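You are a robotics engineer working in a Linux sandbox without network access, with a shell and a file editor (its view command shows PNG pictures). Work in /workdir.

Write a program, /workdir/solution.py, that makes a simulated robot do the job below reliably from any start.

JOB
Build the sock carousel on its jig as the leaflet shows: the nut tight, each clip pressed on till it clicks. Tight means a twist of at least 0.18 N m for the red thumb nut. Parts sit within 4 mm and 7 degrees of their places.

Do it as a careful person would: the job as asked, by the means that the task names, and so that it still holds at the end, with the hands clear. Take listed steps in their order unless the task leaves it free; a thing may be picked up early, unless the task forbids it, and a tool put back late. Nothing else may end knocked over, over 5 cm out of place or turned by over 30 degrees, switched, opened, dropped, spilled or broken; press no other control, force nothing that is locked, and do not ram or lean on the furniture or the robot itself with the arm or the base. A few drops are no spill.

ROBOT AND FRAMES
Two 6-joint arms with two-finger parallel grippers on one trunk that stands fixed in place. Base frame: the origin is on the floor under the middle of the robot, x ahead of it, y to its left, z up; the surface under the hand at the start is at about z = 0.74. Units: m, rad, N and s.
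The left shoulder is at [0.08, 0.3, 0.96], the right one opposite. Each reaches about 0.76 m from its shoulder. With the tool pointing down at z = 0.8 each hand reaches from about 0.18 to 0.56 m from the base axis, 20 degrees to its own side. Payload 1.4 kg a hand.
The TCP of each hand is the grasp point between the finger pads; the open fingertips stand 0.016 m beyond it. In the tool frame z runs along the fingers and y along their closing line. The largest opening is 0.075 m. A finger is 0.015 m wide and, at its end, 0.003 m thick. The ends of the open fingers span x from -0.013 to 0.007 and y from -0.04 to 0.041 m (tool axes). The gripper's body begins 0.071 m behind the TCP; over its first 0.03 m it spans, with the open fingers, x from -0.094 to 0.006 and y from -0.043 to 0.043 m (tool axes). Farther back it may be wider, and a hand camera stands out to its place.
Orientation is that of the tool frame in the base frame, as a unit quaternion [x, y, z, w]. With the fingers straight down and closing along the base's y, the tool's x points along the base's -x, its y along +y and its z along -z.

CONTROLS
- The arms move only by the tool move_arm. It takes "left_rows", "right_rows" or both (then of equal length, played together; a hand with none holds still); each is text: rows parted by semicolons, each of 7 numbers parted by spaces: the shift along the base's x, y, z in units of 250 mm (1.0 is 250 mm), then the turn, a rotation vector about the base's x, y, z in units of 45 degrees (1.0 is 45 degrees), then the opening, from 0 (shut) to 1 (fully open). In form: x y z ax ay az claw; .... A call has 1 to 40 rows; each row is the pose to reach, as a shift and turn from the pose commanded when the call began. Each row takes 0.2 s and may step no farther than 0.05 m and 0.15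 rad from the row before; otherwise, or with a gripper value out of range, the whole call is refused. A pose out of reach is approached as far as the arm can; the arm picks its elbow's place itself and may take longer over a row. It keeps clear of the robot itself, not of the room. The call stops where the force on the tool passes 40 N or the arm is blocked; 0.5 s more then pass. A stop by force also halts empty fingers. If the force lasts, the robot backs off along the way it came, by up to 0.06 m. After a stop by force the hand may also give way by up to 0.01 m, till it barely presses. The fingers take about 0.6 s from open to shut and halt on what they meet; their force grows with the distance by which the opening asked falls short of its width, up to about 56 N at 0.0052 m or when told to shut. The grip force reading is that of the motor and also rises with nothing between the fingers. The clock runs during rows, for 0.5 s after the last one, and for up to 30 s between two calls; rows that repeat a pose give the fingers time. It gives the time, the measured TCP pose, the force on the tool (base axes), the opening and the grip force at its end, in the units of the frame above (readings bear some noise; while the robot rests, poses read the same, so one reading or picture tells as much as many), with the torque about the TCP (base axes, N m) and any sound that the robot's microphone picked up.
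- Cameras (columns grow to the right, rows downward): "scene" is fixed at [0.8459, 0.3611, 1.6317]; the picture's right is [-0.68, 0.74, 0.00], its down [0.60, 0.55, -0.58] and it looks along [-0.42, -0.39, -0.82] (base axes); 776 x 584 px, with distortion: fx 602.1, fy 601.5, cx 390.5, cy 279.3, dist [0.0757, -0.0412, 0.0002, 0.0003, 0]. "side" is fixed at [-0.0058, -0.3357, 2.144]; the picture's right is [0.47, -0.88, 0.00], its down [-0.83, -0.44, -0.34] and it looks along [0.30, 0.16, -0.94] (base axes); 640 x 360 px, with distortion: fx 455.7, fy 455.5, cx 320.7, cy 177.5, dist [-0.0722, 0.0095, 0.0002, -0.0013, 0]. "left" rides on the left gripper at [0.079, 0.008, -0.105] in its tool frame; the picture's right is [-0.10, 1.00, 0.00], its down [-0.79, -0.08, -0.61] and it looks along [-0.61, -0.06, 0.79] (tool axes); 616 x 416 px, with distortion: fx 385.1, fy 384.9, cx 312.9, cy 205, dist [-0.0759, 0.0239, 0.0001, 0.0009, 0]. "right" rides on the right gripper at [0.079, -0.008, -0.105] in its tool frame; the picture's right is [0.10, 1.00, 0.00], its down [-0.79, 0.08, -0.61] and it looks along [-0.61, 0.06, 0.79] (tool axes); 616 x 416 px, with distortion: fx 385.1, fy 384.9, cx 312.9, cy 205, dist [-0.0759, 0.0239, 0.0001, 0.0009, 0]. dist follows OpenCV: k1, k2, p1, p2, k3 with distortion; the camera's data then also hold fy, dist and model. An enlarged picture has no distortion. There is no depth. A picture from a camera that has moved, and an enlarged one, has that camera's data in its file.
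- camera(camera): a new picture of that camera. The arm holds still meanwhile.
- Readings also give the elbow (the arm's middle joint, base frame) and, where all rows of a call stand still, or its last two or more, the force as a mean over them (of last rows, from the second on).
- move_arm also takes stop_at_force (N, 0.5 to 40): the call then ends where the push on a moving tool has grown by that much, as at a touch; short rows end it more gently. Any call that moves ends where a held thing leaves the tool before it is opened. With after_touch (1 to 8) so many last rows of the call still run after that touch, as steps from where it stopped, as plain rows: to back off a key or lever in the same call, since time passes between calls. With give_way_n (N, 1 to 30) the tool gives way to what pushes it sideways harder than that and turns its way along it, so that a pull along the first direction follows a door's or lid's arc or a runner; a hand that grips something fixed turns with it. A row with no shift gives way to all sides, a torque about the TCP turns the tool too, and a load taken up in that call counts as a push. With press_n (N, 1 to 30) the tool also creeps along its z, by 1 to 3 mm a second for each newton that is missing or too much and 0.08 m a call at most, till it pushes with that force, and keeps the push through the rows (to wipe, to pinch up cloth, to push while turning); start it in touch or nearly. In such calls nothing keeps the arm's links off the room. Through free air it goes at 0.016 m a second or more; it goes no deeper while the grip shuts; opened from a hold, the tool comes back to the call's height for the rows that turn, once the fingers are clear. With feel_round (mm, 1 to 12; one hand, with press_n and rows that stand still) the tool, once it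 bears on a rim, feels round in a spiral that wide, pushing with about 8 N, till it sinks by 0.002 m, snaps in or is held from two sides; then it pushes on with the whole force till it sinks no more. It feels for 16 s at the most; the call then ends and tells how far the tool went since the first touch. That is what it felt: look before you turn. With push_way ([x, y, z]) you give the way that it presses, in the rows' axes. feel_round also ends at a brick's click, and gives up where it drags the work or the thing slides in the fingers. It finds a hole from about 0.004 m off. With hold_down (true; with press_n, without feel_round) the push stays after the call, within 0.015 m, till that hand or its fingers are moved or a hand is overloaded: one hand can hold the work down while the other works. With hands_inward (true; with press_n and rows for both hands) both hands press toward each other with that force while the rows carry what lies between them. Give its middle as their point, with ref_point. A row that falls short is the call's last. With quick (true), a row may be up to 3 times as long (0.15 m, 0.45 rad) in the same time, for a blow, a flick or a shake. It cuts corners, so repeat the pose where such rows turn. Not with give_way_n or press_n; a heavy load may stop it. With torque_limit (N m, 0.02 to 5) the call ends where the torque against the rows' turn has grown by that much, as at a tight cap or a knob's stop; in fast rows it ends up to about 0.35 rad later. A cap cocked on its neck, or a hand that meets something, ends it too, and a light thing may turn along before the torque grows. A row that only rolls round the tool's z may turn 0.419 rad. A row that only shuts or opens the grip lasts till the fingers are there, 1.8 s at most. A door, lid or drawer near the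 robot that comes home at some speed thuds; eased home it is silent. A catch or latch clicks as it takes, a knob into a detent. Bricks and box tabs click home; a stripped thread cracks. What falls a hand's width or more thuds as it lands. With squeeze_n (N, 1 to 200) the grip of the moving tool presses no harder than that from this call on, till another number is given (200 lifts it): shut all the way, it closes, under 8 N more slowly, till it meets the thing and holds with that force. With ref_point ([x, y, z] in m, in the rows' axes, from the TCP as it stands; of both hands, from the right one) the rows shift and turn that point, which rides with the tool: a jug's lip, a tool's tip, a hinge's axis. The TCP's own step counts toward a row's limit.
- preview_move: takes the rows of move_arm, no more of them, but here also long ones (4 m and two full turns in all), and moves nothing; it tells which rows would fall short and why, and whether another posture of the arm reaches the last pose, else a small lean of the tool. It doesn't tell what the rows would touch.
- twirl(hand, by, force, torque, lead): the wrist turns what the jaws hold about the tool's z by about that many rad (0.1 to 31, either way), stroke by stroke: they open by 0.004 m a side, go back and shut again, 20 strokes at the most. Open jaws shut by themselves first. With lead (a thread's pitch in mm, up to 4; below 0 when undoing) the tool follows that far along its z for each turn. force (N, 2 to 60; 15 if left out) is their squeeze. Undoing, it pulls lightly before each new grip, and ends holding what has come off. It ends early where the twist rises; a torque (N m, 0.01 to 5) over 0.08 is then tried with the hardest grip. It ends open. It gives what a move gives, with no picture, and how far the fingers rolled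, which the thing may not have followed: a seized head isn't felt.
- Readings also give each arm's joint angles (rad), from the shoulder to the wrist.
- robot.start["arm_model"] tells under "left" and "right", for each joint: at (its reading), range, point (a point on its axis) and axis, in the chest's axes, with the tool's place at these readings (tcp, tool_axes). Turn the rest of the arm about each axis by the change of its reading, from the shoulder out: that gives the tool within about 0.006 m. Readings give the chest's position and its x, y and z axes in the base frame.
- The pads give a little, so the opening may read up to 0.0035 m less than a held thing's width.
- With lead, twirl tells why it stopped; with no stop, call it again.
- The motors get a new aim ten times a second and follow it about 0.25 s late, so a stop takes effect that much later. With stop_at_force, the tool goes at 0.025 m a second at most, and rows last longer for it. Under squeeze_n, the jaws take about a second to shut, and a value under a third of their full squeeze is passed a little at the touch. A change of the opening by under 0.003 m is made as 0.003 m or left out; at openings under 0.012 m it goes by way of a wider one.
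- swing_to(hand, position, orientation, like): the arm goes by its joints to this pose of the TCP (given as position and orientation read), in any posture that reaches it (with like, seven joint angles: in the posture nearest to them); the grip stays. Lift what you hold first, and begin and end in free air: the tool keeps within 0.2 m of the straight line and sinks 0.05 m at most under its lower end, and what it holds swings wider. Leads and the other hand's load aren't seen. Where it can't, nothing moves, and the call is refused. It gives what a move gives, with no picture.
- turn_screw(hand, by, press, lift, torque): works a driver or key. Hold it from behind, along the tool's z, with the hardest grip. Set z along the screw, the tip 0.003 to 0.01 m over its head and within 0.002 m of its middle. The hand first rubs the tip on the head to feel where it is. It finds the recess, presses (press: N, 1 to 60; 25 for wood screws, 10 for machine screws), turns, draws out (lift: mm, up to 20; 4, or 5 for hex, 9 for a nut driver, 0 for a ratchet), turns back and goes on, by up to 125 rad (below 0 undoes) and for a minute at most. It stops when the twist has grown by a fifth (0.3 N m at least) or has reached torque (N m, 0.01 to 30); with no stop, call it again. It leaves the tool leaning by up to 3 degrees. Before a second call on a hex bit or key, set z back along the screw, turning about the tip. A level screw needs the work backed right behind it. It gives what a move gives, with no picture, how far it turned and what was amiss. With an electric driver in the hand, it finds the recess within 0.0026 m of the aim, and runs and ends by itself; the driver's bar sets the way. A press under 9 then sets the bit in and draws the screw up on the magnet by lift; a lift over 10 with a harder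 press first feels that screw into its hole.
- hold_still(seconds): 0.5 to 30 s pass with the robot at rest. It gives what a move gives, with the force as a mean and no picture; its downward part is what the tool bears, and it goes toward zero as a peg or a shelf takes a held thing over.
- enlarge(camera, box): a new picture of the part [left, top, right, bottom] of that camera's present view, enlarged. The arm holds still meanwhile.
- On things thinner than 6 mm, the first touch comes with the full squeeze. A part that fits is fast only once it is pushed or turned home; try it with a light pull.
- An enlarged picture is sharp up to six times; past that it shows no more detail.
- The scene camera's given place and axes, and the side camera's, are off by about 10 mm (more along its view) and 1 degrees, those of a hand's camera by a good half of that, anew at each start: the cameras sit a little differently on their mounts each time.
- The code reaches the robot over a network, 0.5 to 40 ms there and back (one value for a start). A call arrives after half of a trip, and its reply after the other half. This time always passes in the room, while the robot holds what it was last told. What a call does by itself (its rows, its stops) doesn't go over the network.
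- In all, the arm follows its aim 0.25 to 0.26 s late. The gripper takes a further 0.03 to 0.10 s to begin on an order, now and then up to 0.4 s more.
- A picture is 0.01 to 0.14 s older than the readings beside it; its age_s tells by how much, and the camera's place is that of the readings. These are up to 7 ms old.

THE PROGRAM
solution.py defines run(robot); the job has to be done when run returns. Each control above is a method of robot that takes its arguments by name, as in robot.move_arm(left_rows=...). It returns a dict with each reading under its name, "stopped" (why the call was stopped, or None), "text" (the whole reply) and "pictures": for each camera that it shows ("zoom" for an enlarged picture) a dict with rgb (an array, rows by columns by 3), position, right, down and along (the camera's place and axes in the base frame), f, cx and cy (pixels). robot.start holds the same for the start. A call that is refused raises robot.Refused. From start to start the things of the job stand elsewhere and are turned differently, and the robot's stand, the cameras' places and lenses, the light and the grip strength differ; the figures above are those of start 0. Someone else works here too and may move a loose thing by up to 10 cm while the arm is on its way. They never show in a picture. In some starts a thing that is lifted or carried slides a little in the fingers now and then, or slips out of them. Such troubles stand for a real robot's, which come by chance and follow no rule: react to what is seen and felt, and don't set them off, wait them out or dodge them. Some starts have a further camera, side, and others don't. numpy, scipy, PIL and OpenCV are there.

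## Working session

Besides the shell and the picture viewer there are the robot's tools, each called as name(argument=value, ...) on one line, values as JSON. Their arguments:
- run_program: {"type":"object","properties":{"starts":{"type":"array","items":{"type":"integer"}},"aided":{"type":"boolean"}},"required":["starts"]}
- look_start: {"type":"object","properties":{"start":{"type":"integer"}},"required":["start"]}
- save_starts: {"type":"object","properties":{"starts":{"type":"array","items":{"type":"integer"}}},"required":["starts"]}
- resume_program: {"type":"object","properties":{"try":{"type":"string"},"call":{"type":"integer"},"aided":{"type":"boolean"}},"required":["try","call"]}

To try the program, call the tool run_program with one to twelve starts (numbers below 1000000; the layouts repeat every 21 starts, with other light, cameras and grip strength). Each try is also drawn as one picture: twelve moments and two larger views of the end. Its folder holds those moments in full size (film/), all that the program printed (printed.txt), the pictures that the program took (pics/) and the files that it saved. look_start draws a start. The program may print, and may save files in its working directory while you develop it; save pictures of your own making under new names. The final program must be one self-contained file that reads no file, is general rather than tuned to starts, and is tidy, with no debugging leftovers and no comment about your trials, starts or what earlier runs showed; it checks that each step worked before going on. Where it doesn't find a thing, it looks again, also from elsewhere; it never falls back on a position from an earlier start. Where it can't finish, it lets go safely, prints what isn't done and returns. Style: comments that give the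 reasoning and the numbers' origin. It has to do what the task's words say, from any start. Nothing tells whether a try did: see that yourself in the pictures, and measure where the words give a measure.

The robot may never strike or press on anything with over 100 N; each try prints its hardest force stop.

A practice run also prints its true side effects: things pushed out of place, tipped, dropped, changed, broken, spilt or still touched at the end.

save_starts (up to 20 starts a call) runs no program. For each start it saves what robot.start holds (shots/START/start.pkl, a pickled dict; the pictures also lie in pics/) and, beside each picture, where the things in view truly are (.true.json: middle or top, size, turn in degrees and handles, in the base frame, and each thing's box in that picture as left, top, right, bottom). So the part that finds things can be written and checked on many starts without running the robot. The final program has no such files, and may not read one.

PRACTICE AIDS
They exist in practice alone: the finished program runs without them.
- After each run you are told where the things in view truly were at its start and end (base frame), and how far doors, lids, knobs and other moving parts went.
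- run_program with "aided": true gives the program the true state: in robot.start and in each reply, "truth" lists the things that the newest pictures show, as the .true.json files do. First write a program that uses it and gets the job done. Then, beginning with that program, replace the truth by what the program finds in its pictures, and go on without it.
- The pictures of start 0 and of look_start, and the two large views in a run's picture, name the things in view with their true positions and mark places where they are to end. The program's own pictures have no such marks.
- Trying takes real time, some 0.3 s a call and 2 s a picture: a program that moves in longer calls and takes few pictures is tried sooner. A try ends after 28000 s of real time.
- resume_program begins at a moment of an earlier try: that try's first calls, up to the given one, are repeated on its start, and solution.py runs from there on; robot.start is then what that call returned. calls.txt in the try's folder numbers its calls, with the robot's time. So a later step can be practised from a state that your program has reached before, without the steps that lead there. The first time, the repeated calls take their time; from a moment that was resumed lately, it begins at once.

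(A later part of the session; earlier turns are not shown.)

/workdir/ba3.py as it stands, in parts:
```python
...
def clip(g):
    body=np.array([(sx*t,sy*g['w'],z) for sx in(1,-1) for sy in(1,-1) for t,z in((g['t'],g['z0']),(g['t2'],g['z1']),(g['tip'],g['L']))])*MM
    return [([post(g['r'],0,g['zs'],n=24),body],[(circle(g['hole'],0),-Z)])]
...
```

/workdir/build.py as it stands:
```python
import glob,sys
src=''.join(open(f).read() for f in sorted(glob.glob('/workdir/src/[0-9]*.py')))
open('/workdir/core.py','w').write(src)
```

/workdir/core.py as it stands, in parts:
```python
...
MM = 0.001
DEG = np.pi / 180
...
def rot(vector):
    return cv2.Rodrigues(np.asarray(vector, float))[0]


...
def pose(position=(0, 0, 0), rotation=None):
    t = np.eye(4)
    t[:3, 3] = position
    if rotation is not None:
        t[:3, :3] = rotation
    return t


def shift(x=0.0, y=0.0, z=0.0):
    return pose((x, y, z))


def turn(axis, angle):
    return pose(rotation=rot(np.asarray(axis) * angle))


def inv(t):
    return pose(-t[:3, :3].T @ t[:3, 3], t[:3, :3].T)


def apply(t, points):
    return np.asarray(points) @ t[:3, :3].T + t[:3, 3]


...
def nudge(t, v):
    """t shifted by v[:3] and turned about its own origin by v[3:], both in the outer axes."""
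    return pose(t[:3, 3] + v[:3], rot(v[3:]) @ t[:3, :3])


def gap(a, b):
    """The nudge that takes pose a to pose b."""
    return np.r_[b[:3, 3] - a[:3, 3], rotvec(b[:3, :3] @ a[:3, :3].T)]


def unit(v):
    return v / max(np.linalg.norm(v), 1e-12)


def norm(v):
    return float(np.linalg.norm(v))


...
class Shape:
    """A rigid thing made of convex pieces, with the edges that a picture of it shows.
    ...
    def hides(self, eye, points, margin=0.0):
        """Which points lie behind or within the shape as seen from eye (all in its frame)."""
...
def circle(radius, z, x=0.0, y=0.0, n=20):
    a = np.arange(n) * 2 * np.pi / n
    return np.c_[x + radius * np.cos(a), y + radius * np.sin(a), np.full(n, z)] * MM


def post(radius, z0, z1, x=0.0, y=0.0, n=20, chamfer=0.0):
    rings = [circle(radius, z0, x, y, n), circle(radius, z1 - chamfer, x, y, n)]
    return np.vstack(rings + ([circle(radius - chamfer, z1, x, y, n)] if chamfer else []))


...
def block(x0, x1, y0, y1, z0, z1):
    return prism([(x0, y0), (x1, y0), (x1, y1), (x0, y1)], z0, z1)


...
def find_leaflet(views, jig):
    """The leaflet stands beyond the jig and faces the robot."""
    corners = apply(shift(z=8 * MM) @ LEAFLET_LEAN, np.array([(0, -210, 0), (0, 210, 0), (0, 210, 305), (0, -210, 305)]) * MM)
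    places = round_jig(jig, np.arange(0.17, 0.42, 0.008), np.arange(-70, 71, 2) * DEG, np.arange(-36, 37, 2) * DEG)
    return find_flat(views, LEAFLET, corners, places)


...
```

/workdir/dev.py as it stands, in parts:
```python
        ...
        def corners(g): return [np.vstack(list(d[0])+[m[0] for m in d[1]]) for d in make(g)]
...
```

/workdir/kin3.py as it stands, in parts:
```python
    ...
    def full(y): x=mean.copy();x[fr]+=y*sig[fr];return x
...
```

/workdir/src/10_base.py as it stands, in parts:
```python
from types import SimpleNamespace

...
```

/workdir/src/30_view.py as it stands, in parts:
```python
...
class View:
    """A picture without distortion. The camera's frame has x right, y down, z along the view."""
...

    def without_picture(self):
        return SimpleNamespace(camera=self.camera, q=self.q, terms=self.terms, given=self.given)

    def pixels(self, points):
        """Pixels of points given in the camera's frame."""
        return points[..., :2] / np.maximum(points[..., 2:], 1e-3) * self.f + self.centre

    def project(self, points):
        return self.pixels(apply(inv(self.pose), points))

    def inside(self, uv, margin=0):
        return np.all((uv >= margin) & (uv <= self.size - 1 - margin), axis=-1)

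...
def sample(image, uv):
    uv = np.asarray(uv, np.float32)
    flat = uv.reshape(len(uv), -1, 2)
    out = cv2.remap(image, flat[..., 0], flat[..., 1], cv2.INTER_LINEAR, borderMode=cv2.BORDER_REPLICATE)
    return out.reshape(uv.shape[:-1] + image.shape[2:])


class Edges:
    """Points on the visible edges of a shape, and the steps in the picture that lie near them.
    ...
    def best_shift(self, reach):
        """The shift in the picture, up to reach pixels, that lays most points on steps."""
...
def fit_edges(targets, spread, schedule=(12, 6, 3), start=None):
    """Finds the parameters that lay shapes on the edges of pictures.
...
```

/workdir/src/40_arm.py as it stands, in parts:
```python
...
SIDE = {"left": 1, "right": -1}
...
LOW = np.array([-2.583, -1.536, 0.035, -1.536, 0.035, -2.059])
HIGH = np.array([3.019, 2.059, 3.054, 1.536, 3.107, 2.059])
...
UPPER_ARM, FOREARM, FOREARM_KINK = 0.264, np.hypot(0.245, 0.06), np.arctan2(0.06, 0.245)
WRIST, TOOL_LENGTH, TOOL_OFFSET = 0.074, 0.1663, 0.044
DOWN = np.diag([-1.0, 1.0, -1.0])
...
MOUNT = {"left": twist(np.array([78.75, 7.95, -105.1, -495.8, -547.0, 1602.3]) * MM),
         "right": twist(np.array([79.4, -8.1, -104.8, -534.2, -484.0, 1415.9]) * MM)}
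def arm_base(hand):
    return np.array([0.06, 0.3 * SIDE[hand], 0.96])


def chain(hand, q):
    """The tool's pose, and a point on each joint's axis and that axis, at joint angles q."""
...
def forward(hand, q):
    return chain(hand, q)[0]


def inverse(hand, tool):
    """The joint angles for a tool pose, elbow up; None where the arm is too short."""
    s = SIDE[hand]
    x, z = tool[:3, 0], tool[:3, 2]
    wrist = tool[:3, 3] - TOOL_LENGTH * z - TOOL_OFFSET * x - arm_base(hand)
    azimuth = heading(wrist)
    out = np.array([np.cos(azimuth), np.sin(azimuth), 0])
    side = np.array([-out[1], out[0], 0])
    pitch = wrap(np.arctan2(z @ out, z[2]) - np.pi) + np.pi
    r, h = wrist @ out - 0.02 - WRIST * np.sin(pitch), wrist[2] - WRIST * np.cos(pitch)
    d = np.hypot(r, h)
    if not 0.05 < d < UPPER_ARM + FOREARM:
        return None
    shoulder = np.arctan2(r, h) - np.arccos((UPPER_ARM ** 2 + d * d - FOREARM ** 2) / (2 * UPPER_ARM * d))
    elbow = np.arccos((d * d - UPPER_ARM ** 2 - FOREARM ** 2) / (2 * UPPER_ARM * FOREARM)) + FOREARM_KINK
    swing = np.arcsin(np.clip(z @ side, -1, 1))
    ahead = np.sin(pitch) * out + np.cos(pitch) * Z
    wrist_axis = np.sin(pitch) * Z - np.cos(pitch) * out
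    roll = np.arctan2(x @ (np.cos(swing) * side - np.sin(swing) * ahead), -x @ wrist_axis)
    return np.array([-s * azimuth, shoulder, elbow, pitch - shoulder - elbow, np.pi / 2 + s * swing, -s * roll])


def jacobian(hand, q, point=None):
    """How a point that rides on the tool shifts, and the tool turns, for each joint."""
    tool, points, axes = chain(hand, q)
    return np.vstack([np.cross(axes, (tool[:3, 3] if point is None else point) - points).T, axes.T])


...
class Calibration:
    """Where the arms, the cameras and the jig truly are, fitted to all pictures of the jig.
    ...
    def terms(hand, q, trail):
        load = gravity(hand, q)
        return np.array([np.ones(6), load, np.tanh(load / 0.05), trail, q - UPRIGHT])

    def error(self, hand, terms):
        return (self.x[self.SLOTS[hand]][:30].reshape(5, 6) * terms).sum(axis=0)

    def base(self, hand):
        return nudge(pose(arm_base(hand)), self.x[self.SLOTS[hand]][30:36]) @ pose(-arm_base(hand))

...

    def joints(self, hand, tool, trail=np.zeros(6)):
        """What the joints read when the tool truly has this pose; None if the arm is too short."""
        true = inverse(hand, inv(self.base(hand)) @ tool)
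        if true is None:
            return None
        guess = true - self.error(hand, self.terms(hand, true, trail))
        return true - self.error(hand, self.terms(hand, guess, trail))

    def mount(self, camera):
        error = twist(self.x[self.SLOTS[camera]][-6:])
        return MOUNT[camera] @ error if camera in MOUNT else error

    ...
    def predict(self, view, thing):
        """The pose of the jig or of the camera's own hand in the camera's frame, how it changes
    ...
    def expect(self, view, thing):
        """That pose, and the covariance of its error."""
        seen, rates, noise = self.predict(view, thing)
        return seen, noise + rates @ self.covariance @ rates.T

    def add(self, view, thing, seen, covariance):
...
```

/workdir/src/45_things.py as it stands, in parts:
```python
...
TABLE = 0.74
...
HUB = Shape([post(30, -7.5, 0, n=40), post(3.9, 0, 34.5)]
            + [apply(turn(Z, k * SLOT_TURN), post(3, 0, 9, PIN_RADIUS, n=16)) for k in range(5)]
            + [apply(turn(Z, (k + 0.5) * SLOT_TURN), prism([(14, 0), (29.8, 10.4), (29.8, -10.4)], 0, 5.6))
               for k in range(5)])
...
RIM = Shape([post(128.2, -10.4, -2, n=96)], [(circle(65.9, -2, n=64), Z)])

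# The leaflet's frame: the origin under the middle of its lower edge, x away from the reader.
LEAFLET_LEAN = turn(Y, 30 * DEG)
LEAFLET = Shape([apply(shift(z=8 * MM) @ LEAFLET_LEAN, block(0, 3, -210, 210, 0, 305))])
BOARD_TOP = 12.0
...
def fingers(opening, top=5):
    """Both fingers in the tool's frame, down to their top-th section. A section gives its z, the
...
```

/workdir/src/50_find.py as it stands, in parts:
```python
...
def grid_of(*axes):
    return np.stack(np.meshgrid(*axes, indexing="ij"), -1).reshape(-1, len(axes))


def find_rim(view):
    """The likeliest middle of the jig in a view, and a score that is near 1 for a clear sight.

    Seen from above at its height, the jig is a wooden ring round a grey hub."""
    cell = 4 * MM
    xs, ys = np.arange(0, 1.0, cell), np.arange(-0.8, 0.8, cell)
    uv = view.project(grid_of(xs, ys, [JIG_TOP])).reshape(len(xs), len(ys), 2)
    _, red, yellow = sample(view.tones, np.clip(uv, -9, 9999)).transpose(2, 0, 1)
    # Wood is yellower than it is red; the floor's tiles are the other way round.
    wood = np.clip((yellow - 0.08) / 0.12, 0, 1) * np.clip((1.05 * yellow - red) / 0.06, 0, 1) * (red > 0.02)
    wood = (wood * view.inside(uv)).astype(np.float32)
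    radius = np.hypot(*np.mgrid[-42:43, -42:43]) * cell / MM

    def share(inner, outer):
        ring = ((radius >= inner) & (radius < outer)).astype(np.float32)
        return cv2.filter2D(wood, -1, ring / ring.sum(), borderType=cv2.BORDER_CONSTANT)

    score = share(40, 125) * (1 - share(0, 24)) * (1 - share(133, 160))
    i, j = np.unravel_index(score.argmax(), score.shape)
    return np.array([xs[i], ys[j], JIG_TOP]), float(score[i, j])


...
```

```bash
cd /workdir; python3 - <<'E'
s=open('src/40_arm.py').read()
i=s.index('def inverse(');j=s.index('def jacobian(')
s=s[:i]+'''def inverse(hand, tool):
    """The joint angles for a tool pose, or for many, elbow up; NaN where the arm is too short."""
    s = SIDE[hand]
    x, z = tool[..., :3, 0], tool[..., :3, 2]
    wrist = tool[..., :3, 3] - TOOL_LENGTH * z - TOOL_OFFSET * x - arm_base(hand)
    azimuth = np.arctan2(wrist[..., 1], wrist[..., 0])

    def split(v):
        return (v[..., 0] * np.cos(azimuth) + v[..., 1] * np.sin(azimuth),
                v[..., 1] * np.cos(azimuth) - v[..., 0] * np.sin(azimuth), v[..., 2])

    (x_out, x_side, x_up), (z_out, z_side, z_up), (out, _, up) = split(x), split(z), split(wrist)
    pitch = np.arctan2(z_out, z_up) % (2 * np.pi)
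    sin, cos = np.sin(pitch), np.cos(pitch)
    r, h = out - 0.02 - WRIST * sin, up - WRIST * cos
    d = np.hypot(r, h)
    d = np.where((d > 0.05) & (d < UPPER_ARM + FOREARM), d, np.nan)
    shoulder = np.arctan2(r, h) - np.arccos((UPPER_ARM ** 2 + d * d - FOREARM ** 2) / (2 * UPPER_ARM * d))
    elbow = np.arccos((d * d - UPPER_ARM ** 2 - FOREARM ** 2) / (2 * UPPER_ARM * FOREARM)) + FOREARM_KINK
    swing = np.arcsin(np.clip(z_side, -1, 1))
    roll = np.arctan2(np.cos(swing) * x_side - np.sin(swing) * (sin * x_out + cos * x_up), cos * x_out - sin * x_up)
    return np.stack([-s * azimuth, shoulder, elbow, pitch - shoulder - elbow, np.pi / 2 + s * swing, -s * roll], -1)


'''+s[j:]
i=s.index('    def joints(self');j=s.index('    def mount(self')
s=s[:i]+'''    def rough_joints(self, hand, tools):
        """What the joints read, but for sag and slack, when the tool truly has these poses."""
        return inverse(hand, inv(self.base(hand)) @ tools) - self.x[self.SLOTS[hand]][:6]

    def joints(self, hand, tool, trail=np.zeros(6)):
        """What the joints read when the tool truly has this pose."""
        rough = self.rough_joints(hand, tool)
        return rough + self.x[self.SLOTS[hand]][:6] - self.error(hand, self.terms(hand, rough, trail))

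'''+s[j:]
open('src/40_arm.py','w').write(s)

s=open('src/45_things.py').read()
s+='''

class Solid:
    """A box, or a cylinder along its z, that the robot keeps clear of. Sizes are in mm."""

    def __init__(self, place, low, high, cylinder=False):
        low, high = np.array(low) * MM, np.array(high) * MM
        self.place, self.half, self.cylinder = place @ pose((low + high) / 2), (high - low) / 2, cylinder

    def at(self, place):
        return Solid(place @ self.place, -self.half / MM, self.half / MM, self.cylinder)

    def distance(self, points):
        p = np.abs((points - self.place[:3, 3]) @ self.place[:3, :3])
        if self.cylinder:
            a, b = np.hypot(p[..., 0], p[..., 1]) - self.half[0], p[..., 2] - self.half[2]
            return np.hypot(np.maximum(a, 0), np.maximum(b, 0)) + np.minimum(np.maximum(a, b), 0)
        a, b, c = np.moveaxis(p - self.half, -1, 0)
        outside = np.sqrt(np.maximum(a, 0) ** 2 + np.maximum(b, 0) ** 2 + np.maximum(c, 0) ** 2)
        return outside + np.minimum(np.maximum(np.maximum(a, b), c), 0)


def solid_box(x0, x1, y0, y1, z0, z1):
    return Solid(np.eye(4), (x0, y0, z0), (x1, y1, z1))


def solid_post(radius, z0, z1, x=0.0, y=0.0):
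    return Solid(np.eye(4), (x - radius, y - radius, z0), (x + radius, y + radius, z1), True)


class Kind:
    """A kind of part. Its origin is the lower mouth of its hole, with z up as it is fitted."""

    def __init__(self, name, colour, count, shape, solids):
        self.name, self.colour, self.count, self.shape, self.solids = name, colour, count, shape, solids
        self.low, self.high = shape.corners.min(axis=0), shape.corners.max(axis=0)
        self.middle = (self.low + self.high) / 2
        # Balls that stand for the part when it is carried: its corners, and points along its edges.
        ends = shape.corners[shape.edges]
        points = (ends[:, :1] + np.linspace(0, 1, 16)[:, None] * (ends[:, 1:] - ends[:, :1])).reshape(-1, 3)
        points = points[np.unique((points / (6 * MM)).round(), axis=0, return_index=True)[1]]
        self.balls = np.c_[points, np.zeros(len(points))]


def clip_kind(colour, length, socket, hole, half_width, sections):
    body = np.array([(a * half, b * half_width, z) for a in (1, -1) for b in (1, -1) for z, half in sections]) * MM
    shape = Shape([post(socket, 0, 9.9, n=24), body], [(circle(hole, 0), -Z)])
    return Kind(colour + " clip", colour, 5, shape,
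                [solid_post(socket, 0, 10), solid_box(-sections[0][1], sections[0][1], -half_width, half_width, 10, length)])


ARM_TOP = 11.0
INNER_PEG, OUTER_PEG = 51.7, 102.6
ARM = Kind("arm", "green", 5,
           Shape([block(-8.7, 115.3, -6.9, 6.9, 0, ARM_TOP), post(2.5, ARM_TOP, 19, INNER_PEG, n=16, chamfer=0.5),
                  post(3.5, ARM_TOP, 19, OUTER_PEG, n=16, chamfer=0.5)], [(circle(3.5, ARM_TOP), Z), (circle(3.5, 0), -Z)]),
           [solid_box(-9, 115, -7, 7, 0, ARM_TOP), solid_post(2.5, ARM_TOP, 20, INNER_PEG), solid_post(3.5, ARM_TOP, 20, OUTER_PEG)])
DISC = Kind("clamp disc", "white", 1, Shape([post(28, 0, 4, n=40), post(12, 4, 12, n=32)], [(circle(4.5, 12), Z), (circle(4.5, 0), -Z)]),
            [solid_post(28, 0, 4), solid_post(12, 4, 12)])
NUT = Kind("thumb nut", "red", 1, Shape([post(7.6, 0, 6, n=24), post(14, 6, 16, n=32)], [(circle(4.2, 16), Z), (circle(4.2, 0), -Z)]),
           [solid_post(7.6, 0, 6), solid_post(14, 6, 16)])
# A clip's x stands on its two flat faces; the sections give its z and half its thickness there.
YELLOW = clip_kind("yellow", 47, 6.5, 2.65, 5.85, [(12.9, 6.05), (39.6, 5.0), (47, 2.35)])
BLUE = clip_kind("blue", 56, 8.3, 3.7, 7.5, [(12.8, 7.7), (46.3, 6.4), (56, 3.1)])
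KINDS = [ARM, DISC, NUT, YELLOW, BLUE]

JIG_SOLIDS = [solid_post(130, -12, 0), solid_post(117, -80, -12), solid_post(30, 0, 9), solid_post(4, 0, 35)]
LEAFLET_SOLIDS = [solid_box(0, 6, -215, 215, -10, 310).at(shift(z=8 * MM) @ LEAFLET_LEAN), solid_box(0, 190, -215, 215, 0, 10),
                  solid_box(90, 190, -150, 150, 0, 160)]
BOARD_SOLIDS = [solid_box(-145, 145, -64, 64, 0, BOARD_TOP)] + [solid_post(3.5, BOARD_TOP, 21, x, y)
                                                               for x in range(-116, 117, 58) for y in (-36, 36)]
# The robot's own shelf, and the mast that stands on it.
TRUNK_SOLIDS = [solid_box(-90, 165, -437, 437, 817, 880), solid_post(45, 880, 1800, -20)]
'''
open('src/45_things.py','w').write(s)
E
cat > src/55_room.py <<'E'


# ---------------------------------------------------------------- keeping clear

def hand_balls(hand, opening):
    """Balls (x, y, z, radius) that cover a gripper and its camera, in the tool's frame."""
    points = []
    for k, piece in enumerate(fingers(opening)):
        # Close together at the fingertips, which work beside thin pegs.
        step = (3, 5, 8, 12, 12)[k % 5] * MM
        for along in np.linspace(0, 1, int((piece[0, 2] - piece[4, 2]) / step) + 2)[:-1]:
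            ring = piece[:4] + along * (piece[4:] - piece[:4])
            for front, back in (ring[[0, 2]], ring[[1, 3]]):
                points += list(np.linspace(front, back, int((front[0] - back[0]) / step) + 2))
    half = opening / 2 / MM + 15
    balls = [(x, y, -62, 12) for x in (-4, -24, -44, -64, -85) for y in (-half, 0, half)]
    balls += [(x, y, -80, 11) for x in (-4, -24, -44, -64, -85) for y in (-37, -18, 0, 18, 37)]
    balls += [(-44, 0, z, 32) for z in (-105, -130)] + [(-85, 0, z, 24) for z in (-105, -125)]
    balls += [(85, 8 * SIDE[hand], -112, 19)] + [(x, 8 * SIDE[hand], -130 + x / 5, 8) for x in range(-10, 70, 13)]
    return np.vstack([np.c_[points, np.zeros(len(points))], np.array(balls) * MM])


def arm_balls(hand, q):
    """Balls that cover an arm from its elbow to its wrist, for a posture or many."""
    out = np.stack([np.cos(q[..., 0]), -SIDE[hand] * np.sin(q[..., 0]), 0 * q[..., 0]], -1)

    def lean(angle):
        return np.sin(angle)[..., None] * out + np.cos(angle)[..., None] * Z

    pitch = q[..., 1:4].sum(axis=-1)
    elbow = arm_base(hand) + 0.02 * out + UPPER_ARM * lean(q[..., 1])
    knuckle = elbow + FOREARM * lean(q[..., 1] + q[..., 2] - FOREARM_KINK)
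    wrist = knuckle + WRIST * lean(pitch)
    centres = [elbow + (knuckle - elbow) * k / 5 for k in range(6)] + [wrist, wrist + 0.04 * lean(pitch - np.pi / 2)]
    centres = np.stack(centres, -2)
    return np.concatenate([centres, np.full(centres.shape[:-1] + (1,), 0.04)], -1)


def carried(tools, balls):
    """Balls of the tool's frame in the room, for a pose or many."""
    centres = np.einsum("...ij,nj->...ni", tools[..., :3, :3], balls[:, :3]) + tools[..., None, :3, 3]
    return np.concatenate([centres, np.broadcast_to(balls[:, 3:], centres.shape[:-1] + (1,))], -1)


def clearance(balls, solids, enough=0.04):
    """The least distance from each cloud of balls to the solids, up to enough."""
    centres, radii = balls[..., :3], balls[..., 3]
    least = np.full(balls.shape[:-2], enough)
    low, high = (centres - radii[..., None]).min(axis=-2), (centres + radii[..., None]).max(axis=-2)
    for solid in solids:
        reach = np.abs(solid.place[:3, :3]) @ solid.half + enough
        near = np.all((low < solid.place[:3, 3] + reach) & (high > solid.place[:3, 3] - reach), axis=-1)
        if near.any():
            least[near] = np.minimum(least[near], (solid.distance(centres[near]) - radii[near]).min(axis=-1))
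    return least


TABLE_SOLID = solid_box(-2000, 2000, -2000, 2000, 0, TABLE / MM)


def strain(q):
    """How awkward postures are: near 0 for easy ones, and infinite within 3 degrees of a joint's
    end or with the elbow all but straight."""
    low = np.where(np.arange(6) == 2, FOREARM_KINK + 0.15, LOW)
    room = np.nan_to_num(np.minimum(q - low, HIGH - q))
    cost = (np.maximum(1 - room / [0.3, 0.3, 0.6, 0.25, 0.5, 0.3], 0) ** 2).sum(axis=-1)
    return np.where(room.min(axis=-1) > 0.05, cost, np.inf)
E
cat > src/60_hand.py <<'E'


# ---------------------------------------------------------------- moving a hand

WIDEST = 75 * MM


class Trouble(Exception):
    """A step didn't work; whoever catches this looks again and tries anew."""


class Hand:
    """One arm. Poses that go in and out are true ones; the calibration turns them into readings."""

    def __init__(self, robot, name, calibration):
        self.robot, self.name, self.calibration = robot, name, calibration
        self.q, self.trail, self.reply = None, np.zeros(6), None
        self.held = self.grip = None
        self.note(robot.start)
        self.opening = self.width

    def note(self, reply):
        self.reply = reply
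        self.read = pose(reply[self.name + "_position"], Rotation.from_quat(reply[self.name + "_orientation"]).as_matrix())
        q = inverse(self.name, self.read)
        if np.isnan(q).any():
            q = np.delete(reply[self.name + "_joint angles"], 2)
        if self.q is not None:
            # A joint that turns back takes up its slack within about 0.006 rad.
            self.trail = np.clip(self.trail + (q - self.q) / 0.003, -1, 1)
        self.q, self.width = q, reply[self.name + "_grip_width"]
        return reply

    @property
    def tool(self):
        return self.calibration.tool(self.name, self.q, self.trail)

    def look(self, box=None):
        if box is None:
            view = View(self.robot.camera(camera=self.name)["pictures"][self.name], self.name)
        else:
            view = View(self.robot.enlarge(camera=self.name, box=[int(b) for b in box])["pictures"]["zoom"], self.name)
        view.q = inverse(self.name, view.given @ inv(MOUNT[self.name]))
        view.terms = Calibration.terms(self.name, view.q, self.trail)
        view.pose, view.opening = self.calibration.camera(view), self.width
        return view

    def play(self, steps, **options):
        """Plays rows; a step is a shift and a turn from the pose commanded so far."""
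        claw = np.clip(self.opening / WIDEST, 0, 1)
        rows = "; ".join(" ".join(f"{v:.6f}" for v in (*(s[:3] / 0.25), *(s[3:] / (45 * DEG)), claw)) for s in steps)
        return self.note(self.robot.move_arm(**{self.name + "_rows": rows}, **options))

    def slide(self, step, pace=0.03, rest=0, **options):
        """Moves straight by a step, pace metres to the row."""
        count = int(max(norm(step[:3]) / pace, norm(step[3:]) / 0.12)) + 1
        return self.play([step * min(k / count, 1) for k in range(1, count + rest + 1)], **options)

    def step_to(self, tool):
        """The step that brings the tool truly to a pose, with the slack that the joints take up."""
        turning = inverse(self.name, inv(self.calibration.base(self.name)) @ tool) - inverse(self.name, inv(self.calibration.base(self.name)) @ self.tool)
        q = self.calibration.joints(self.name, tool, np.clip(self.trail + turning / 0.0008, -1, 1))
        if np.isnan(q).any():
            raise Trouble("a pose is out of reach")
        return gap(self.read, forward(self.name, q))

    def settle(self, tool, within=1 * MM, pace=0.03, tries=4):
        """Goes straight to a pose, and makes up for what the soft joints leave undone."""
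        for _ in range(tries):
            miss = gap(self.tool, tool)
            if norm(miss[:3]) < within and norm(miss[3:]) < 0.5 * DEG + within / 0.2:
                break
            if self.slide(self.step_to(tool), pace)["stopped"]:
                raise Trouble("the arm was stopped: " + str(self.reply["stopped"]))
        return gap(self.tool, tool)

    def sweep(self, postures):
        """Follows straight lines in joint angles through the postures."""
        path = np.vstack([np.linspace(a, b, int(np.abs(b - a).max() / 0.015) + 2)[1:]
                          for a, b in zip([self.q] + postures, postures)])
        poses = [forward(self.name, q) for q in path]
        while poses:
            steps, last, origin = [], np.zeros(6), self.read
            # A row may step 0.05 m and 0.15 rad; the first and last ones are shorter, to ease the arm.
            while poses and len(steps) < 39 and norm(last[3:]) < 2.5:
                ease = 0.55 if not steps or len(poses) < 8 else 1.0
                step = gap(origin, poses.pop(0))
                while poses:
                    ahead = gap(origin, poses[0])
                    if norm((ahead - last)[:3]) > 0.048 * ease or norm((ahead - last)[3:]) > 0.145 * ease:
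                        break
                    step = ahead
                    poses.pop(0)
                steps.append(step)
                last = step
            if self.play(steps)["stopped"]:
                raise Trouble("the arm was stopped: " + str(self.reply["stopped"]))

    def open(self, opening, **options):
        self.opening = opening
        return self.play([np.zeros(6)], **options)

    def balls(self, opening=None):
        balls = hand_balls(self.name, max(self.width, self.opening) if opening is None else opening)
        return balls if self.held is None else np.vstack([balls, carried(self.grip, self.held.kind.balls)])

    def solids(self):
        """This arm as an obstacle to the other one."""
        balls = np.vstack([arm_balls(self.name, self.q), carried(self.tool, np.array([(-10, 0, -10, 45), (-44, 0, -70, 80), (85, 0, -112, 25)]) * MM),
                           np.c_[np.linspace(arm_base(self.name), chain(self.name, self.q)[1][2], 4), np.full(4, 0.05)]])
        return [Solid(pose(b[:3]), -np.full(3, b[3] / MM + 15), np.full(3, b[3] / MM + 15), True) for b in balls]
E
cat > src/70_cell.py <<'E'


# ---------------------------------------------------------------- the work place

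def aimed(z, x_hint):
    """Axes with this z, and x as near to the hint as can be."""
    z = unit(np.asarray(z, float))
    x = unit(x_hint - (x_hint @ z) * z)
    return np.array([x, np.cross(z, x), z]).T


class Part:
    def __init__(self, kind, place):
        self.kind, self.place = kind, place
        self.fitted = False

    @property
    def middle(self):
        return apply(self.place, self.kind.middle)

    def solids(self):
        return [s.at(self.place) for s in self.kind.solids]


class Cell:
    """The robot, and what it knows of the things on the table."""

    # Drawn in and turned outward, a hand is clear of the table and of the other arm's work.
    PARKED = np.array([-0.6, -0.25, 1.75, 1.3, np.pi / 2, 0])

    def __init__(self, robot):
        self.robot, self.calibration = robot, Calibration()
        self.hands = {name: Hand(robot, name, self.calibration) for name in SIDE}
        self.leaflet = self.board = None
        self.parts = []
        self.jig_known = self.slots_known = False
        self.random = np.random.default_rng(0)

    @property
    def jig(self):
        return self.calibration.jig

    def other(self, hand):
        return self.hands["left" if hand.name == "right" else "right"]

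    def obstacles(self, without=()):
        solids = [TABLE_SOLID] + TRUNK_SOLIDS
        for place, pieces in ((self.jig if self.jig_known else None, JIG_SOLIDS), (self.leaflet, LEAFLET_SOLIDS), (self.board, BOARD_SOLIDS)):
            solids += [s.at(place) for s in pieces if place is not None]
        held = [hand.held for hand in self.hands.values()]
        return solids + [s for part in self.parts if part not in held and part not in without for s in part.solids()]

    def room_at(self, hand, postures, balls, solids):
        """The clearance of an arm in each posture."""
        tools = np.array([self.calibration.tool(hand.name, q) for q in postures])
        return clearance(np.concatenate([carried(tools, balls), arm_balls(hand.name, np.array(postures))], axis=1), solids)

    def route(self, hand, goal, margin):
        """Postures to pass on the way to goal, or None. An end may have less room than the
        margin; the way then has to gain room as it leaves that end."""
        balls, solids = hand.balls(), self.obstacles() + self.other(hand).solids()
        ends = np.minimum(self.room_at(hand, [hand.q, goal], balls, solids), margin) - 1.5 * MM

        def free(a, b):
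            path = np.linspace(a, b, int(np.abs(b - a).max() / 0.04) + 3)
            need = np.minimum(ends[0] + 0.05 * np.abs(path - hand.q).max(axis=1), ends[1] + 0.05 * np.abs(path - goal).max(axis=1))
            return np.all(self.room_at(hand, path, balls, solids) >= np.minimum(need, margin))

        def raised(q, height):
            high = inverse(hand.name, shift(z=height) @ forward(hand.name, q))
            return high if np.isfinite(strain(high)) else drawn_in(q, height / 0.3)

        def drawn_in(q, share):
            return q + share * (np.r_[q[0], 0.1, 1.5, 1.3, q[4:]] - q)

        ways = [[goal]]
        for lift, amounts in ((raised, (0.04, 0.09, 0.15)), (drawn_in, (0.5, 1))):
            for amount in amounts:
                first, last = lift(hand.q, amount), lift(goal, amount)
                ways += [[lift((hand.q + goal) / 2, amount), goal], [first, goal], [last, goal], [first, last, goal]]
        ways += [[raised(hand.q, 0.06), drawn_in(self.random.uniform(np.minimum(hand.q, goal), np.maximum(hand.q, goal)), self.random.random()),
                  raised(goal, 0.06), goal] for _ in range(20)]
        return next((way for way in ways if all(free(a, b) for a, b in zip([hand.q] + way, way))), None)

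    def travel(self, hand, goal, margin=15 * MM):
        """Takes a hand to a posture through free air; the other one makes room first."""
        other = self.other(hand)
        if other.held is None and goal is not self.PARKED and np.abs(other.q - self.PARKED).max() > 0.2:
            path = np.linspace(hand.q, goal, 6)
            near = clearance(np.concatenate([carried(np.array([forward(hand.name, q) for q in path]), hand.balls()),
                                             arm_balls(hand.name, path)], axis=1), other.solids(), 0.1)
            if near.min() < 0.1:
                self.travel(other, self.PARKED)
        way = self.route(hand, goal, margin) or self.route(hand, goal, margin / 2)
        if way is None:
            raise Trouble(f"no free way for the {hand.name} arm")
        hand.sweep(way)

    def fixed_views(self):
        views = []
        for name in self.robot.start["pictures"]:
            if name not in SIDE:
                view = View(self.robot.camera(camera=name)["pictures"][name], name)
                view.pose = self.calibration.camera(view)
                views.append(view)
        return views

    # ------------------------------------------------------------ finding the jig, and calibrating on it

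    def blockers(self, view, without=()):
        """What may stand between a camera and a thing, in the camera's frame."""
        back = inv(view.pose)
        things = [(part.kind.shape, back @ part.place, 1.5 * MM) for part in self.parts
                  if part not in without and view.inside(view.project(part.middle), -150)
                  and all(part is not hand.held for hand in self.hands.values())]
        if view.camera in SIDE:
            hand, own = self.hands[view.camera], inv(self.calibration.mount(view.camera))
            things.append((Shape(fingers(view.opening) + [block(-94, 10, -65, 65, -100, -54)]), own, 1.2 * MM))
            if hand.held is not None and hand.held not in without:
                things.append((hand.held.kind.shape, own @ hand.grip, 2 * MM))
        return things

    def sight_fingers(self, view):
        """The fingers in a hand's own picture tell where its camera sits."""
        shape = Shape(fingers(view.opening, 4))
        shape.sharp[:] = False
        seen = inv(self.calibration.mount(view.camera))
        offset, _ = Edges(view, shape, seen, spacing=3).best_shift(28)
        seen = nudge(seen, np.r_[offset / view.f * 0.12, 0, 0, 0, 0])
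        x, covariance, (score,) = fit_edges([(view, shape, lambda x: nudge(seen, x), ())], [5 * MM] * 3 + [1 * DEG] * 3, (14, 9, 5, 3))
        if score > 0.45:
            self.calibration.add(view, "hand", nudge(seen, x), covariance + np.diag([0.3 * MM] * 3 + [0.3 * DEG] * 3) ** 2)
            view.pose = self.calibration.camera(view)
        return score > 0.45

    def sight_jig(self, view):
        """Fits the jig to a view, and adds that to the calibration. Tells whether it was seen."""
        seen, unsure = self.calibration.expect(view, "jig")
        blockers = self.blockers(view)
        doubt = np.sqrt(unsure[0, 0] + unsure[1, 1]) / seen[2, 3] * view.f
        hub = HUB if not any(part.fitted for part in self.parts) else None
        if doubt > 6:
            offset, _ = Edges(view, RIM, seen, blockers).best_shift(int(min(3.5 * doubt, 130)))
            moved = np.r_[(view.pixels(seen[:3, 3]) + offset - view.centre) / view.f, 1]
            seen = pose(rotation=rot(np.cross(unit(seen[:3, 3]), unit(moved)))) @ seen
            x, _, _ = fit_edges([(view, RIM, lambda x: nudge(seen, x), blockers)], [0.01, 0.01, 0.02, 0.07, 0.07, 0.07], (24, 16, 10, 5))
            seen = nudge(seen, x)
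        if hub and (doubt > 6 or np.trace(unsure[3:, 3:]) > (2 * DEG) ** 2):
            turns = np.arange(-36, 36, 3) * DEG
            scores = [Edges(view, hub, seen @ turn(Z, a), blockers, 2.5).best_shift(3)[1] for a in turns]
            seen = seen @ turn(Z, turns[np.argmax(scores)])
        targets = [(view, shape, lambda x: nudge(seen, x), blockers) for shape in (RIM, hub) if shape]
        x, covariance, scores = fit_edges(targets, [5 * MM] * 3 + [3 * DEG] * 3, (8, 5, 3))
        self.last_scores = scores
        if scores[0] < 0.3 or scores[-1] < 0.25:
            return False
        self.calibration.add(view, "jig", nudge(seen, x), covariance)
        view.pose = self.calibration.camera(view)
        return True

    def viewpoints(self, hand, point, distances, count):
        """Random postures from which a hand's camera has a point just above its fingertips."""
        tools = []
        for _ in range(count):
            lean = rot(np.r_[self.random.uniform(-0.8, 0.8, 2), 0])
            axes = lean @ rot(Z * self.random.uniform(-np.pi, np.pi)) @ DOWN
            camera = pose(rotation=axes) @ self.calibration.mount(hand.name)
            ray = unit(np.array([self.random.uniform(-0.2, 0.2), self.random.uniform(-0.3, -0.2), 1]))
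            tools.append(pose(point - apply(camera, ray * self.random.uniform(*distances)), axes))
        postures = self.calibration.rough_joints(hand.name, np.array(tools))
        return postures[strain(postures) < 0.8]

    def calibrate(self, hand, count=8):
        """Looks at the jig from the postures that teach most about this arm."""
        solids = self.obstacles()
        postures = self.viewpoints(hand, self.jig[:3, 3], (0.2, 0.42), 1500)[:150]
        room = self.room_at(hand, postures, hand_balls(hand.name, WIDEST), solids)
        views = []
        for q in postures[room > 0.035]:
            view = SimpleNamespace(camera=hand.name, q=q, terms=Calibration.terms(hand.name, q, np.zeros(6)))
            camera = self.calibration.camera(view)
            view.steep, view.distance = -unit(self.jig[:3, 3] - camera[:3, 3])[2], norm(self.jig[:3, 3] - camera[:3, 3])
            if view.steep > 0.55:
                views.append(view)
        seen = own = 0

        def worth(view):
            if seen == 0:
                return view.steep - 3 * abs(view.distance - 0.3) - 0.1 * np.abs(view.q - hand.q).max()
            _, rates, noise = self.calibration.predict(view, "jig")
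            noise = noise + np.diag([1.5 * MM] * 3 + [0.6 * DEG] * 3) ** 2 * view.distance ** 2
            gain = np.linalg.slogdet(np.eye(6) + np.linalg.solve(noise, rates @ self.calibration.covariance @ rates.T))[1]
            return gain - 0.15 * gain * np.abs(view.q - hand.q).max()

        for _ in range(2 * count):
            if seen == count or not views:
                break
            goal = views.pop(int(np.argmax([worth(v) for v in views]))).q
            hand.opening = (WIDEST, 45 * MM)[min(own, 1)]
            self.travel(hand, goal, 30 * MM)
            view = hand.look()
            if own < 2:
                own += self.sight_fingers(view)
            seen += self.sight_jig(view)
            self.debug_view(view, seen, own)
        if seen < 3:
            raise Trouble(f"the {hand.name} camera doesn't find the jig")
E
python3 - <<'E'
s=open('/workdir/src/30_view.py').read()
s=s.replace('''    def without_picture(self):''','''    def balance(self):
        """The colour cast, as the commonest tint of what is seen of the grey table."""
        uv = self.project(grid_of(np.arange(0.25, 0.65, 0.01), np.arange(-0.5, 0.6, 0.01), [TABLE]))
        light, *tint = sample(self.tones, uv[self.inside(uv)][:, None])[:, 0].T
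        tint = np.array(tint).T[(light > np.log(70)) & (np.abs(tint).max(axis=0) < 0.45)]
        if len(tint) < 50:
            return np.zeros(3, np.float32)
        middle = np.median(tint, axis=0)
        for width in (0.15, 0.1, 0.06):
            weight = np.exp(-((tint - middle) ** 2).sum(axis=1) / width ** 2) + 1e-9
            middle = weight @ tint / weight.sum()
        return np.r_[0, middle].astype(np.float32)

    def without_picture(self):''')
open('/workdir/src/30_view.py','w').write(s)
s=open('/workdir/src/50_find.py').read()
s=s.replace("sample(view.tones, np.clip(uv, -9, 9999)).transpose(2, 0, 1)","(sample(view.tones, np.clip(uv, -9, 9999)) - view.balance()).transpose(2, 0, 1)")
s=s.replace("wood = np.clip((yellow - 0.08) / 0.12, 0, 1) * np.clip((1.05 * yellow - red) / 0.06, 0, 1) * (red > 0.02)","wood = np.clip((yellow - 0.08) / 0.12, 0, 1) * np.clip((yellow - 0.75 * red) / 0.06, 0, 1) * (red > 0.02)")
open('/workdir/src/50_find.py','w').write(s)
E
cd /workdir; python3 build.py; cat > t.py <<'E'
from dev import *
for h in SIDE:
    q=LOW+(HIGH-LOW)*np.random.uniform(.3,.7,(50,6));print(np.nanmax(np.abs(inverse(h,np.array([forward(h,a) for a in q]))-q)),forward(h,Cell.PARKED)[:3,3],len(hand_balls(h,.03)))
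for s in range(20):
    P=pickle.load(open(f'shots/{s}/start.pkl','rb'))['pictures'];V=[View(P[k],k) for k in P]
    R=[find_rim(v) for v in V];J=max(R,key=lambda r:r[1])[0]
    print(s,J[:2],*[f'{v.camera[:2]} {r[1]:.2f} {norm(r[0]-J)*1e3:3.0f} {v.balance()[1:].round(2)}|' for v,r in zip(V,R)])
E
OMP_NUM_THREADS=1 python3 t.py
```

```text
1.7763568394002505e-15 [0.253 0.432 1.052] 396
1.7763568394002505e-15 [ 0.253 -0.432  1.052] 396
0 [ 0.472 -0.12 ] sc 0.78   0 [-0.01  0.02]| ri 0.72  20 [-0.02  0.03]| le 0.36  86 [-0.01  0.03]| si 0.74  20 [-0.01  0.03]|
1 [0.404 0.336] sc 0.58  30 [0.05 0.11]| ri 0.17 650 [0.03 0.1 ]| le 0.82   0 [0.06 0.09]| si 0.37  20 [0.03 0.06]|
2 [0.352 0.052] sc 0.94   0 [-0.    0.02]| ri 0.83   4 [0.01 0.06]| le 0.85  20 [-0.01  0.01]| si 0.31 226 [0.01 0.03]|
3 [0.468 0.04 ] sc 0.69  27 [0.05 0.06]| ri 0.28 248 [-0.06 -0.01]| le 0.70   0 [0.04 0.06]| si 0.67  12 [0.02 0.02]|
4 [0.484 0.292] sc 0.45  27 [-0.03  0.  ]| ri 0.05 377 [-0.    0.03]| le 0.71   0 [-0.    0.02]| si 0.54  22 [-0.02  0.01]|
5 [0.392 0.036] sc 0.46  36 [0.07 0.08]| ri 0.65  26 [0.05 0.08]| le 0.85   0 [0.03 0.06]| si 0.74  26 [0.02 0.03]|
6 [0.456 0.004] sc 0.70   9 [0.03 0.04]| ri 0.53  17 [0.06 0.06]| le 0.73   0 [0.06 0.1 ]| si 0.58  17 [0.04 0.06]|
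7 [ 0.468 -0.108] sc 0.84  16 [-0.02 -0.02]| ri 0.42 291 [0.02 0.04]| le 0.34  33 [-0.01 -0.02]| si 0.94   0 [-0.02 -0.03]|
8 [ 0.412 -0.152] sc 0.70  30 [-0.03  0.04]| ri 0.81   0 [0.01 0.09]| le 0.27  82 [-0.03  0.03]| si 0.44  29 [0.05 0.11]|
9 [0.424 0.   ] sc 0.77  22 [-0.01  0.05]| ri 0.79   9 [-0.03  0.02]| le 0.72  20 [-0.04  0.01]| si 0.90   0 [-0.04 -0.  ]|
10 [ 0.444 -0.02 ] sc 0.83   0 [-0.06  0.02]| ri 0.35 270 [-0.02  0.01]| le 0.80  48 [-0.    0.03]| si 0.73  34 [-0.    0.03]|
11 [0.452 0.1  ] sc 0.53  46 [0.03 0.05]| ri 0.33 440 [0.08 0.09]| le 0.85   0 [0.   0.02]| si 0.50  16 [-0.03 -0.  ]|
12 [ 0.424 -0.032] sc 0.88   0 [-0.07 -0.07]| ri 0.74   4 [-0.    0.02]| le 0.81  12 [-0.06 -0.02]| si 0.47  29 [-0.04 -0.02]|
13 [ 0.36  -0.096] sc 0.33 451 [0.02 0.05]| ri 0.38 217 [0.1  0.16]| le 0.25  60 [0.08 0.11]| si 0.98   0 [0.07 0.12]|
14 [ 0.436 -0.016] sc 0.59  41 [-0.03 -0.  ]| ri 0.45  32 [0.02 0.07]| le 0.77   0 [-0.02 -0.01]| si 0.77  37 [-0.03  0.02]|
15 [0.476 0.1  ] sc 0.73  22 [0.03 0.06]| ri 0.31 291 [-0.01  0.06]| le 0.69  22 [-0.01  0.03]| si 0.96   0 [-0.03  0.03]|
16 [ 0.42  -0.172] sc 0.76   0 [-0.01  0.05]| ri 0.72  22 [-0.01  0.05]| le 0.07  71 [0.03 0.09]| si 0.55  25 [0.01 0.06]|
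17 [0.468 0.016] sc 0.71  29 [0.02 0.06]| ri 0.30 284 [-0.01  0.02]| le 0.26  56 [-0.07 -0.01]| si 0.95   0 [-0.03  0.03]|
18 [ 0.36  -0.104] sc 0.71  18 [-0.01  0.01]| ri 0.87   0 [-0.    0.03]| le 0.77  12 [0.04 0.06]| si 0.43   8 [0.   0.02]|
19 [0.412 0.068] sc 0.75   8 [0.06 0.07]| ri 0.35 270 [0.04 0.06]| le 0.83   0 [-0.04  0.02]| si 0.47  29 [-0.05 -0.02]|
```

```bash
cd /workdir; cat >> src/70_cell.py <<'E'

    def locate_jig(self):
        """Finds the jig roughly: in the first pictures, then with the arms out of the way, then
        with the hands' cameras from several places."""
        views = [View(picture, name) for name, picture in self.robot.start["pictures"].items()]
        for hand in self.hands.values():
            self.travel(hand, self.PARKED)
        fixed = self.fixed_views()
        finds = [find_rim(view) for view in views + fixed]
        for name, azimuth in (("left", 0.4), ("right", 0.4), ("left", -0.1), ("right", -0.1), ("left", 0.8), ("right", 0.8)):
            # The board and the floor score up to about 0.4.
            if max(score for _, score in finds) > 0.55:
                break
            self.travel(self.hands[name], np.array([azimuth, 0, 1.3, 1.3, np.pi / 2, 0]))
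            finds.append(find_rim(self.hands[name].look()))
        middle, score = max(finds, key=lambda find: find[1])
        if score < 0.45:
            raise Trouble("the jig isn't to be seen")
        self.calibration.jig_guess, self.jig_known = pose(middle), True
        self.leaflet, _ = find_leaflet(fixed, middle)

    def work_area(self):
        """Spots on the table, 2 cm apart, where a part may lie within reach."""
        spots = grid_of(np.arange(-0.05, 0.85, 0.02), np.arange(-0.9, 0.9, 0.02), [TABLE + 6 * MM])
        reach = np.min([np.linalg.norm((spots - arm_base(name))[:, :2], axis=1) for name in SIDE], axis=0)
        ahead, aside, _ = apply(inv(self.leaflet), spots).T
        return spots[(reach < 0.74) & (np.linalg.norm((spots - self.jig[:3, 3])[:, :2], axis=1) > 0.11)
                     & ((ahead < 0) | (np.abs(aside) > 0.22)) & ((spots[:, 0] > 0.15) | (np.abs(spots[:, 1]) > 0.44))]

    def in_sight(self, view, spots):
        """Which spots a view shows, with no finger, jig, leaflet or shelf before them."""
        eye = view.pose[:3, 3]
        shown = view.inside(view.project(spots), 12) & (apply(inv(view.pose), spots)[:, 2] > 0.05)
        things = [(RIM, self.jig), (STAND, self.jig), (LEAFLET, self.leaflet), (SHELF, np.eye(4))]
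        if view.camera in SIDE:
            things.append((hand_shape(view.opening), view.pose @ inv(self.calibration.mount(view.camera))))
        for shape, place in things:
            shown[shown] = ~shape.hides(apply(inv(place), eye), apply(inv(place), spots[shown]), 2 * MM)
        return shown

    def overlooks(self, hand, spots):
        """Postures from which a hand's camera looks down on the table from about 0.35 m."""
        solids, views = self.obstacles(), []
        aims = spots[self.random.integers(len(spots), size=40)]
        postures = np.vstack([self.viewpoints(hand, aim, (0.3, 0.45), 40)[:3] for aim in aims])
        for q in postures[self.room_at(hand, postures, hand_balls(hand.name, 0), solids) > 0.035] if len(postures) else []:
            view = copy.copy(hand.any_view)
            view.q, view.opening, view.pose = q, 0.0, self.calibration.tool(hand.name, q) @ self.calibration.mount(hand.name)
            rays = spots - view.pose[:3, 3]
            distance = np.linalg.norm(rays, axis=1)
            view.shown = self.in_sight(view, spots) & (distance < 0.56) & (-rays[:, 2] > 0.62 * distance)
            views.append(view)
        return views
E
python3 - <<'E'
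s=open('/workdir/src/70_cell.py').read()
s=s.replace("(Shape(fingers(view.opening) + [block(-94, 10, -65, 65, -100, -54)]), own, 1.2 * MM)","(hand_shape(view.opening), own, 1.2 * MM)")
open('/workdir/src/70_cell.py','w').write(s)
s=open('/workdir/src/45_things.py').read()
s=s.replace('''

class Solid:''','''

@functools.lru_cache(maxsize=None)
def hand_shape_mm(opening):
    return Shape(fingers(opening * MM) + [block(-94, 10, -65, 65, -100, -54)])


def hand_shape(opening):
    """The fingers and the gripper's front, as they stand in the way of their own camera."""
    return hand_shape_mm(round(opening / MM))


class Solid:''')
s=s.replace('''
# The leaflet's frame''','''STAND = Shape([post(100, -80, -10)])
SHELF = Shape([block(-90, 165, -437, 437, 817, 880)])

# The leaflet's frame''')
open('/workdir/src/45_things.py','w').write(s)
s=open('/workdir/src/10_base.py').read()
s=s.replace("from types import","import copy\nimport functools\nfrom types import")
open('/workdir/src/10_base.py','w').write(s)
s=open('/workdir/src/60_hand.py').read()
s=s.replace("        self.opening = self.width\n","        self.opening = self.width\n        self.any_view = View(robot.start[\"pictures\"][name], name)\n")
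open('/workdir/src/60_hand.py','w').write(s)
E
python3 build.py; cat > rec.py <<'E'
# dev only: records calls, lets a state be saved and resumed
import pickle,time,numpy as np,copy
class Rec:
    def __init__(s,robot,n=0): s.r=robot;s.n=n;s.log=[];s.start=robot.start;s.Refused=robot.Refused;s.t0=time.time()
    def __getattr__(s,name):
        if name.startswith('__') or name in('r','n','log'): raise AttributeError(name)
        f=getattr(s.r,name)
        def g(**kw):
            out=f(**kw);s.n+=1
            s.log.append((s.n,name,kw,{k:v for k,v in out.items() if k!='pictures'}));return out
        return g
def slim(v):
    v=copy.copy(v);v.tones=None;return v
def save(cell,path):
    r=cell.robot;cell.robot=None
    for h in cell.hands.values(): h.robot=None
    pickle.dump((r.n,cell),open(path,'wb'));cell.robot=r
    for h in cell.hands.values(): h.robot=r
def load(path,robot):
    import core
    n,cell=pickle.load(open(path,'rb'));r=Rec(robot,n);cell.robot=r
    for h in cell.hands.values(): h.robot=r
    for p in cell.parts: p.kind=next(k for k in core.KINDS if k.name==p.kind.name)
    return cell
E
cat > solution.py <<'E'
import sys,os,time,pickle
os.environ['OMP_NUM_THREADS']='1'
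sys.path.insert(0,'/workdir')
from dev import *
import rec
cv2.setNumThreads(1)
VS=[]
def dv(self,view,seen,own):
    VS.append(('cal',rec.slim(view),self.last_scores))
Cell.debug_view=dv
def run(robot):
    t=time.time();r=rec.Rec(robot);c=Cell(r)
    try:
        c.locate_jig()
        for h in sorted(c.hands.values(),key=lambda h:norm(arm_base(h.name)-c.jig[:3,3])):
            c.calibrate(h);c.travel(h,c.PARKED)
        print('cal',r.n,round(time.time()-t),round(time.process_time()),len(VS),c.jig[:2,3],np.round(np.min([v[2] for v in VS],0),2))
        for v in c.fixed_views(): c.sight_jig(v);VS.append(('fix',rec.slim(v),c.last_scores))
        spots=c.work_area();a=apply(inv(c.leaflet),spots);spots=spots[(np.linalg.norm((spots-c.jig[:3,3])[:,:2],axis=1)<.6)&(a[:,0]>-.55)&(a[:,0]<.1)]
        todo=np.ones(len(spots),bool)
        for h in c.hands.values():
            vs=c.overlooks(h,spots[spots[:,1]*SIDE[h.name]>-.1]);h.opening=0
            mine=spots[:,1]*SIDE[h.name]>-.1
            for k in range(7):
                v=max(vs,key=lambda v:(v.shown&todo[mine]).sum()*(1-.1*np.abs(v.q-h.q).max()))
                if (v.shown&todo[mine]).sum()<6: break
                c.travel(h,v.q,.03);w=h.look();todo[np.flatnonzero(mine)[v.shown]]=False;VS.append(('sur',rec.slim(w),0))
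            c.travel(h,c.PARKED)
        print('survey',r.n,round(time.time()-t),len(VS),todo.mean().round(2))
        rec.save(c,'state.pkl')
    finally:
        pickle.dump((VS,r.log),open('log.pkl','wb'))
E
```

```text
(no output)
```

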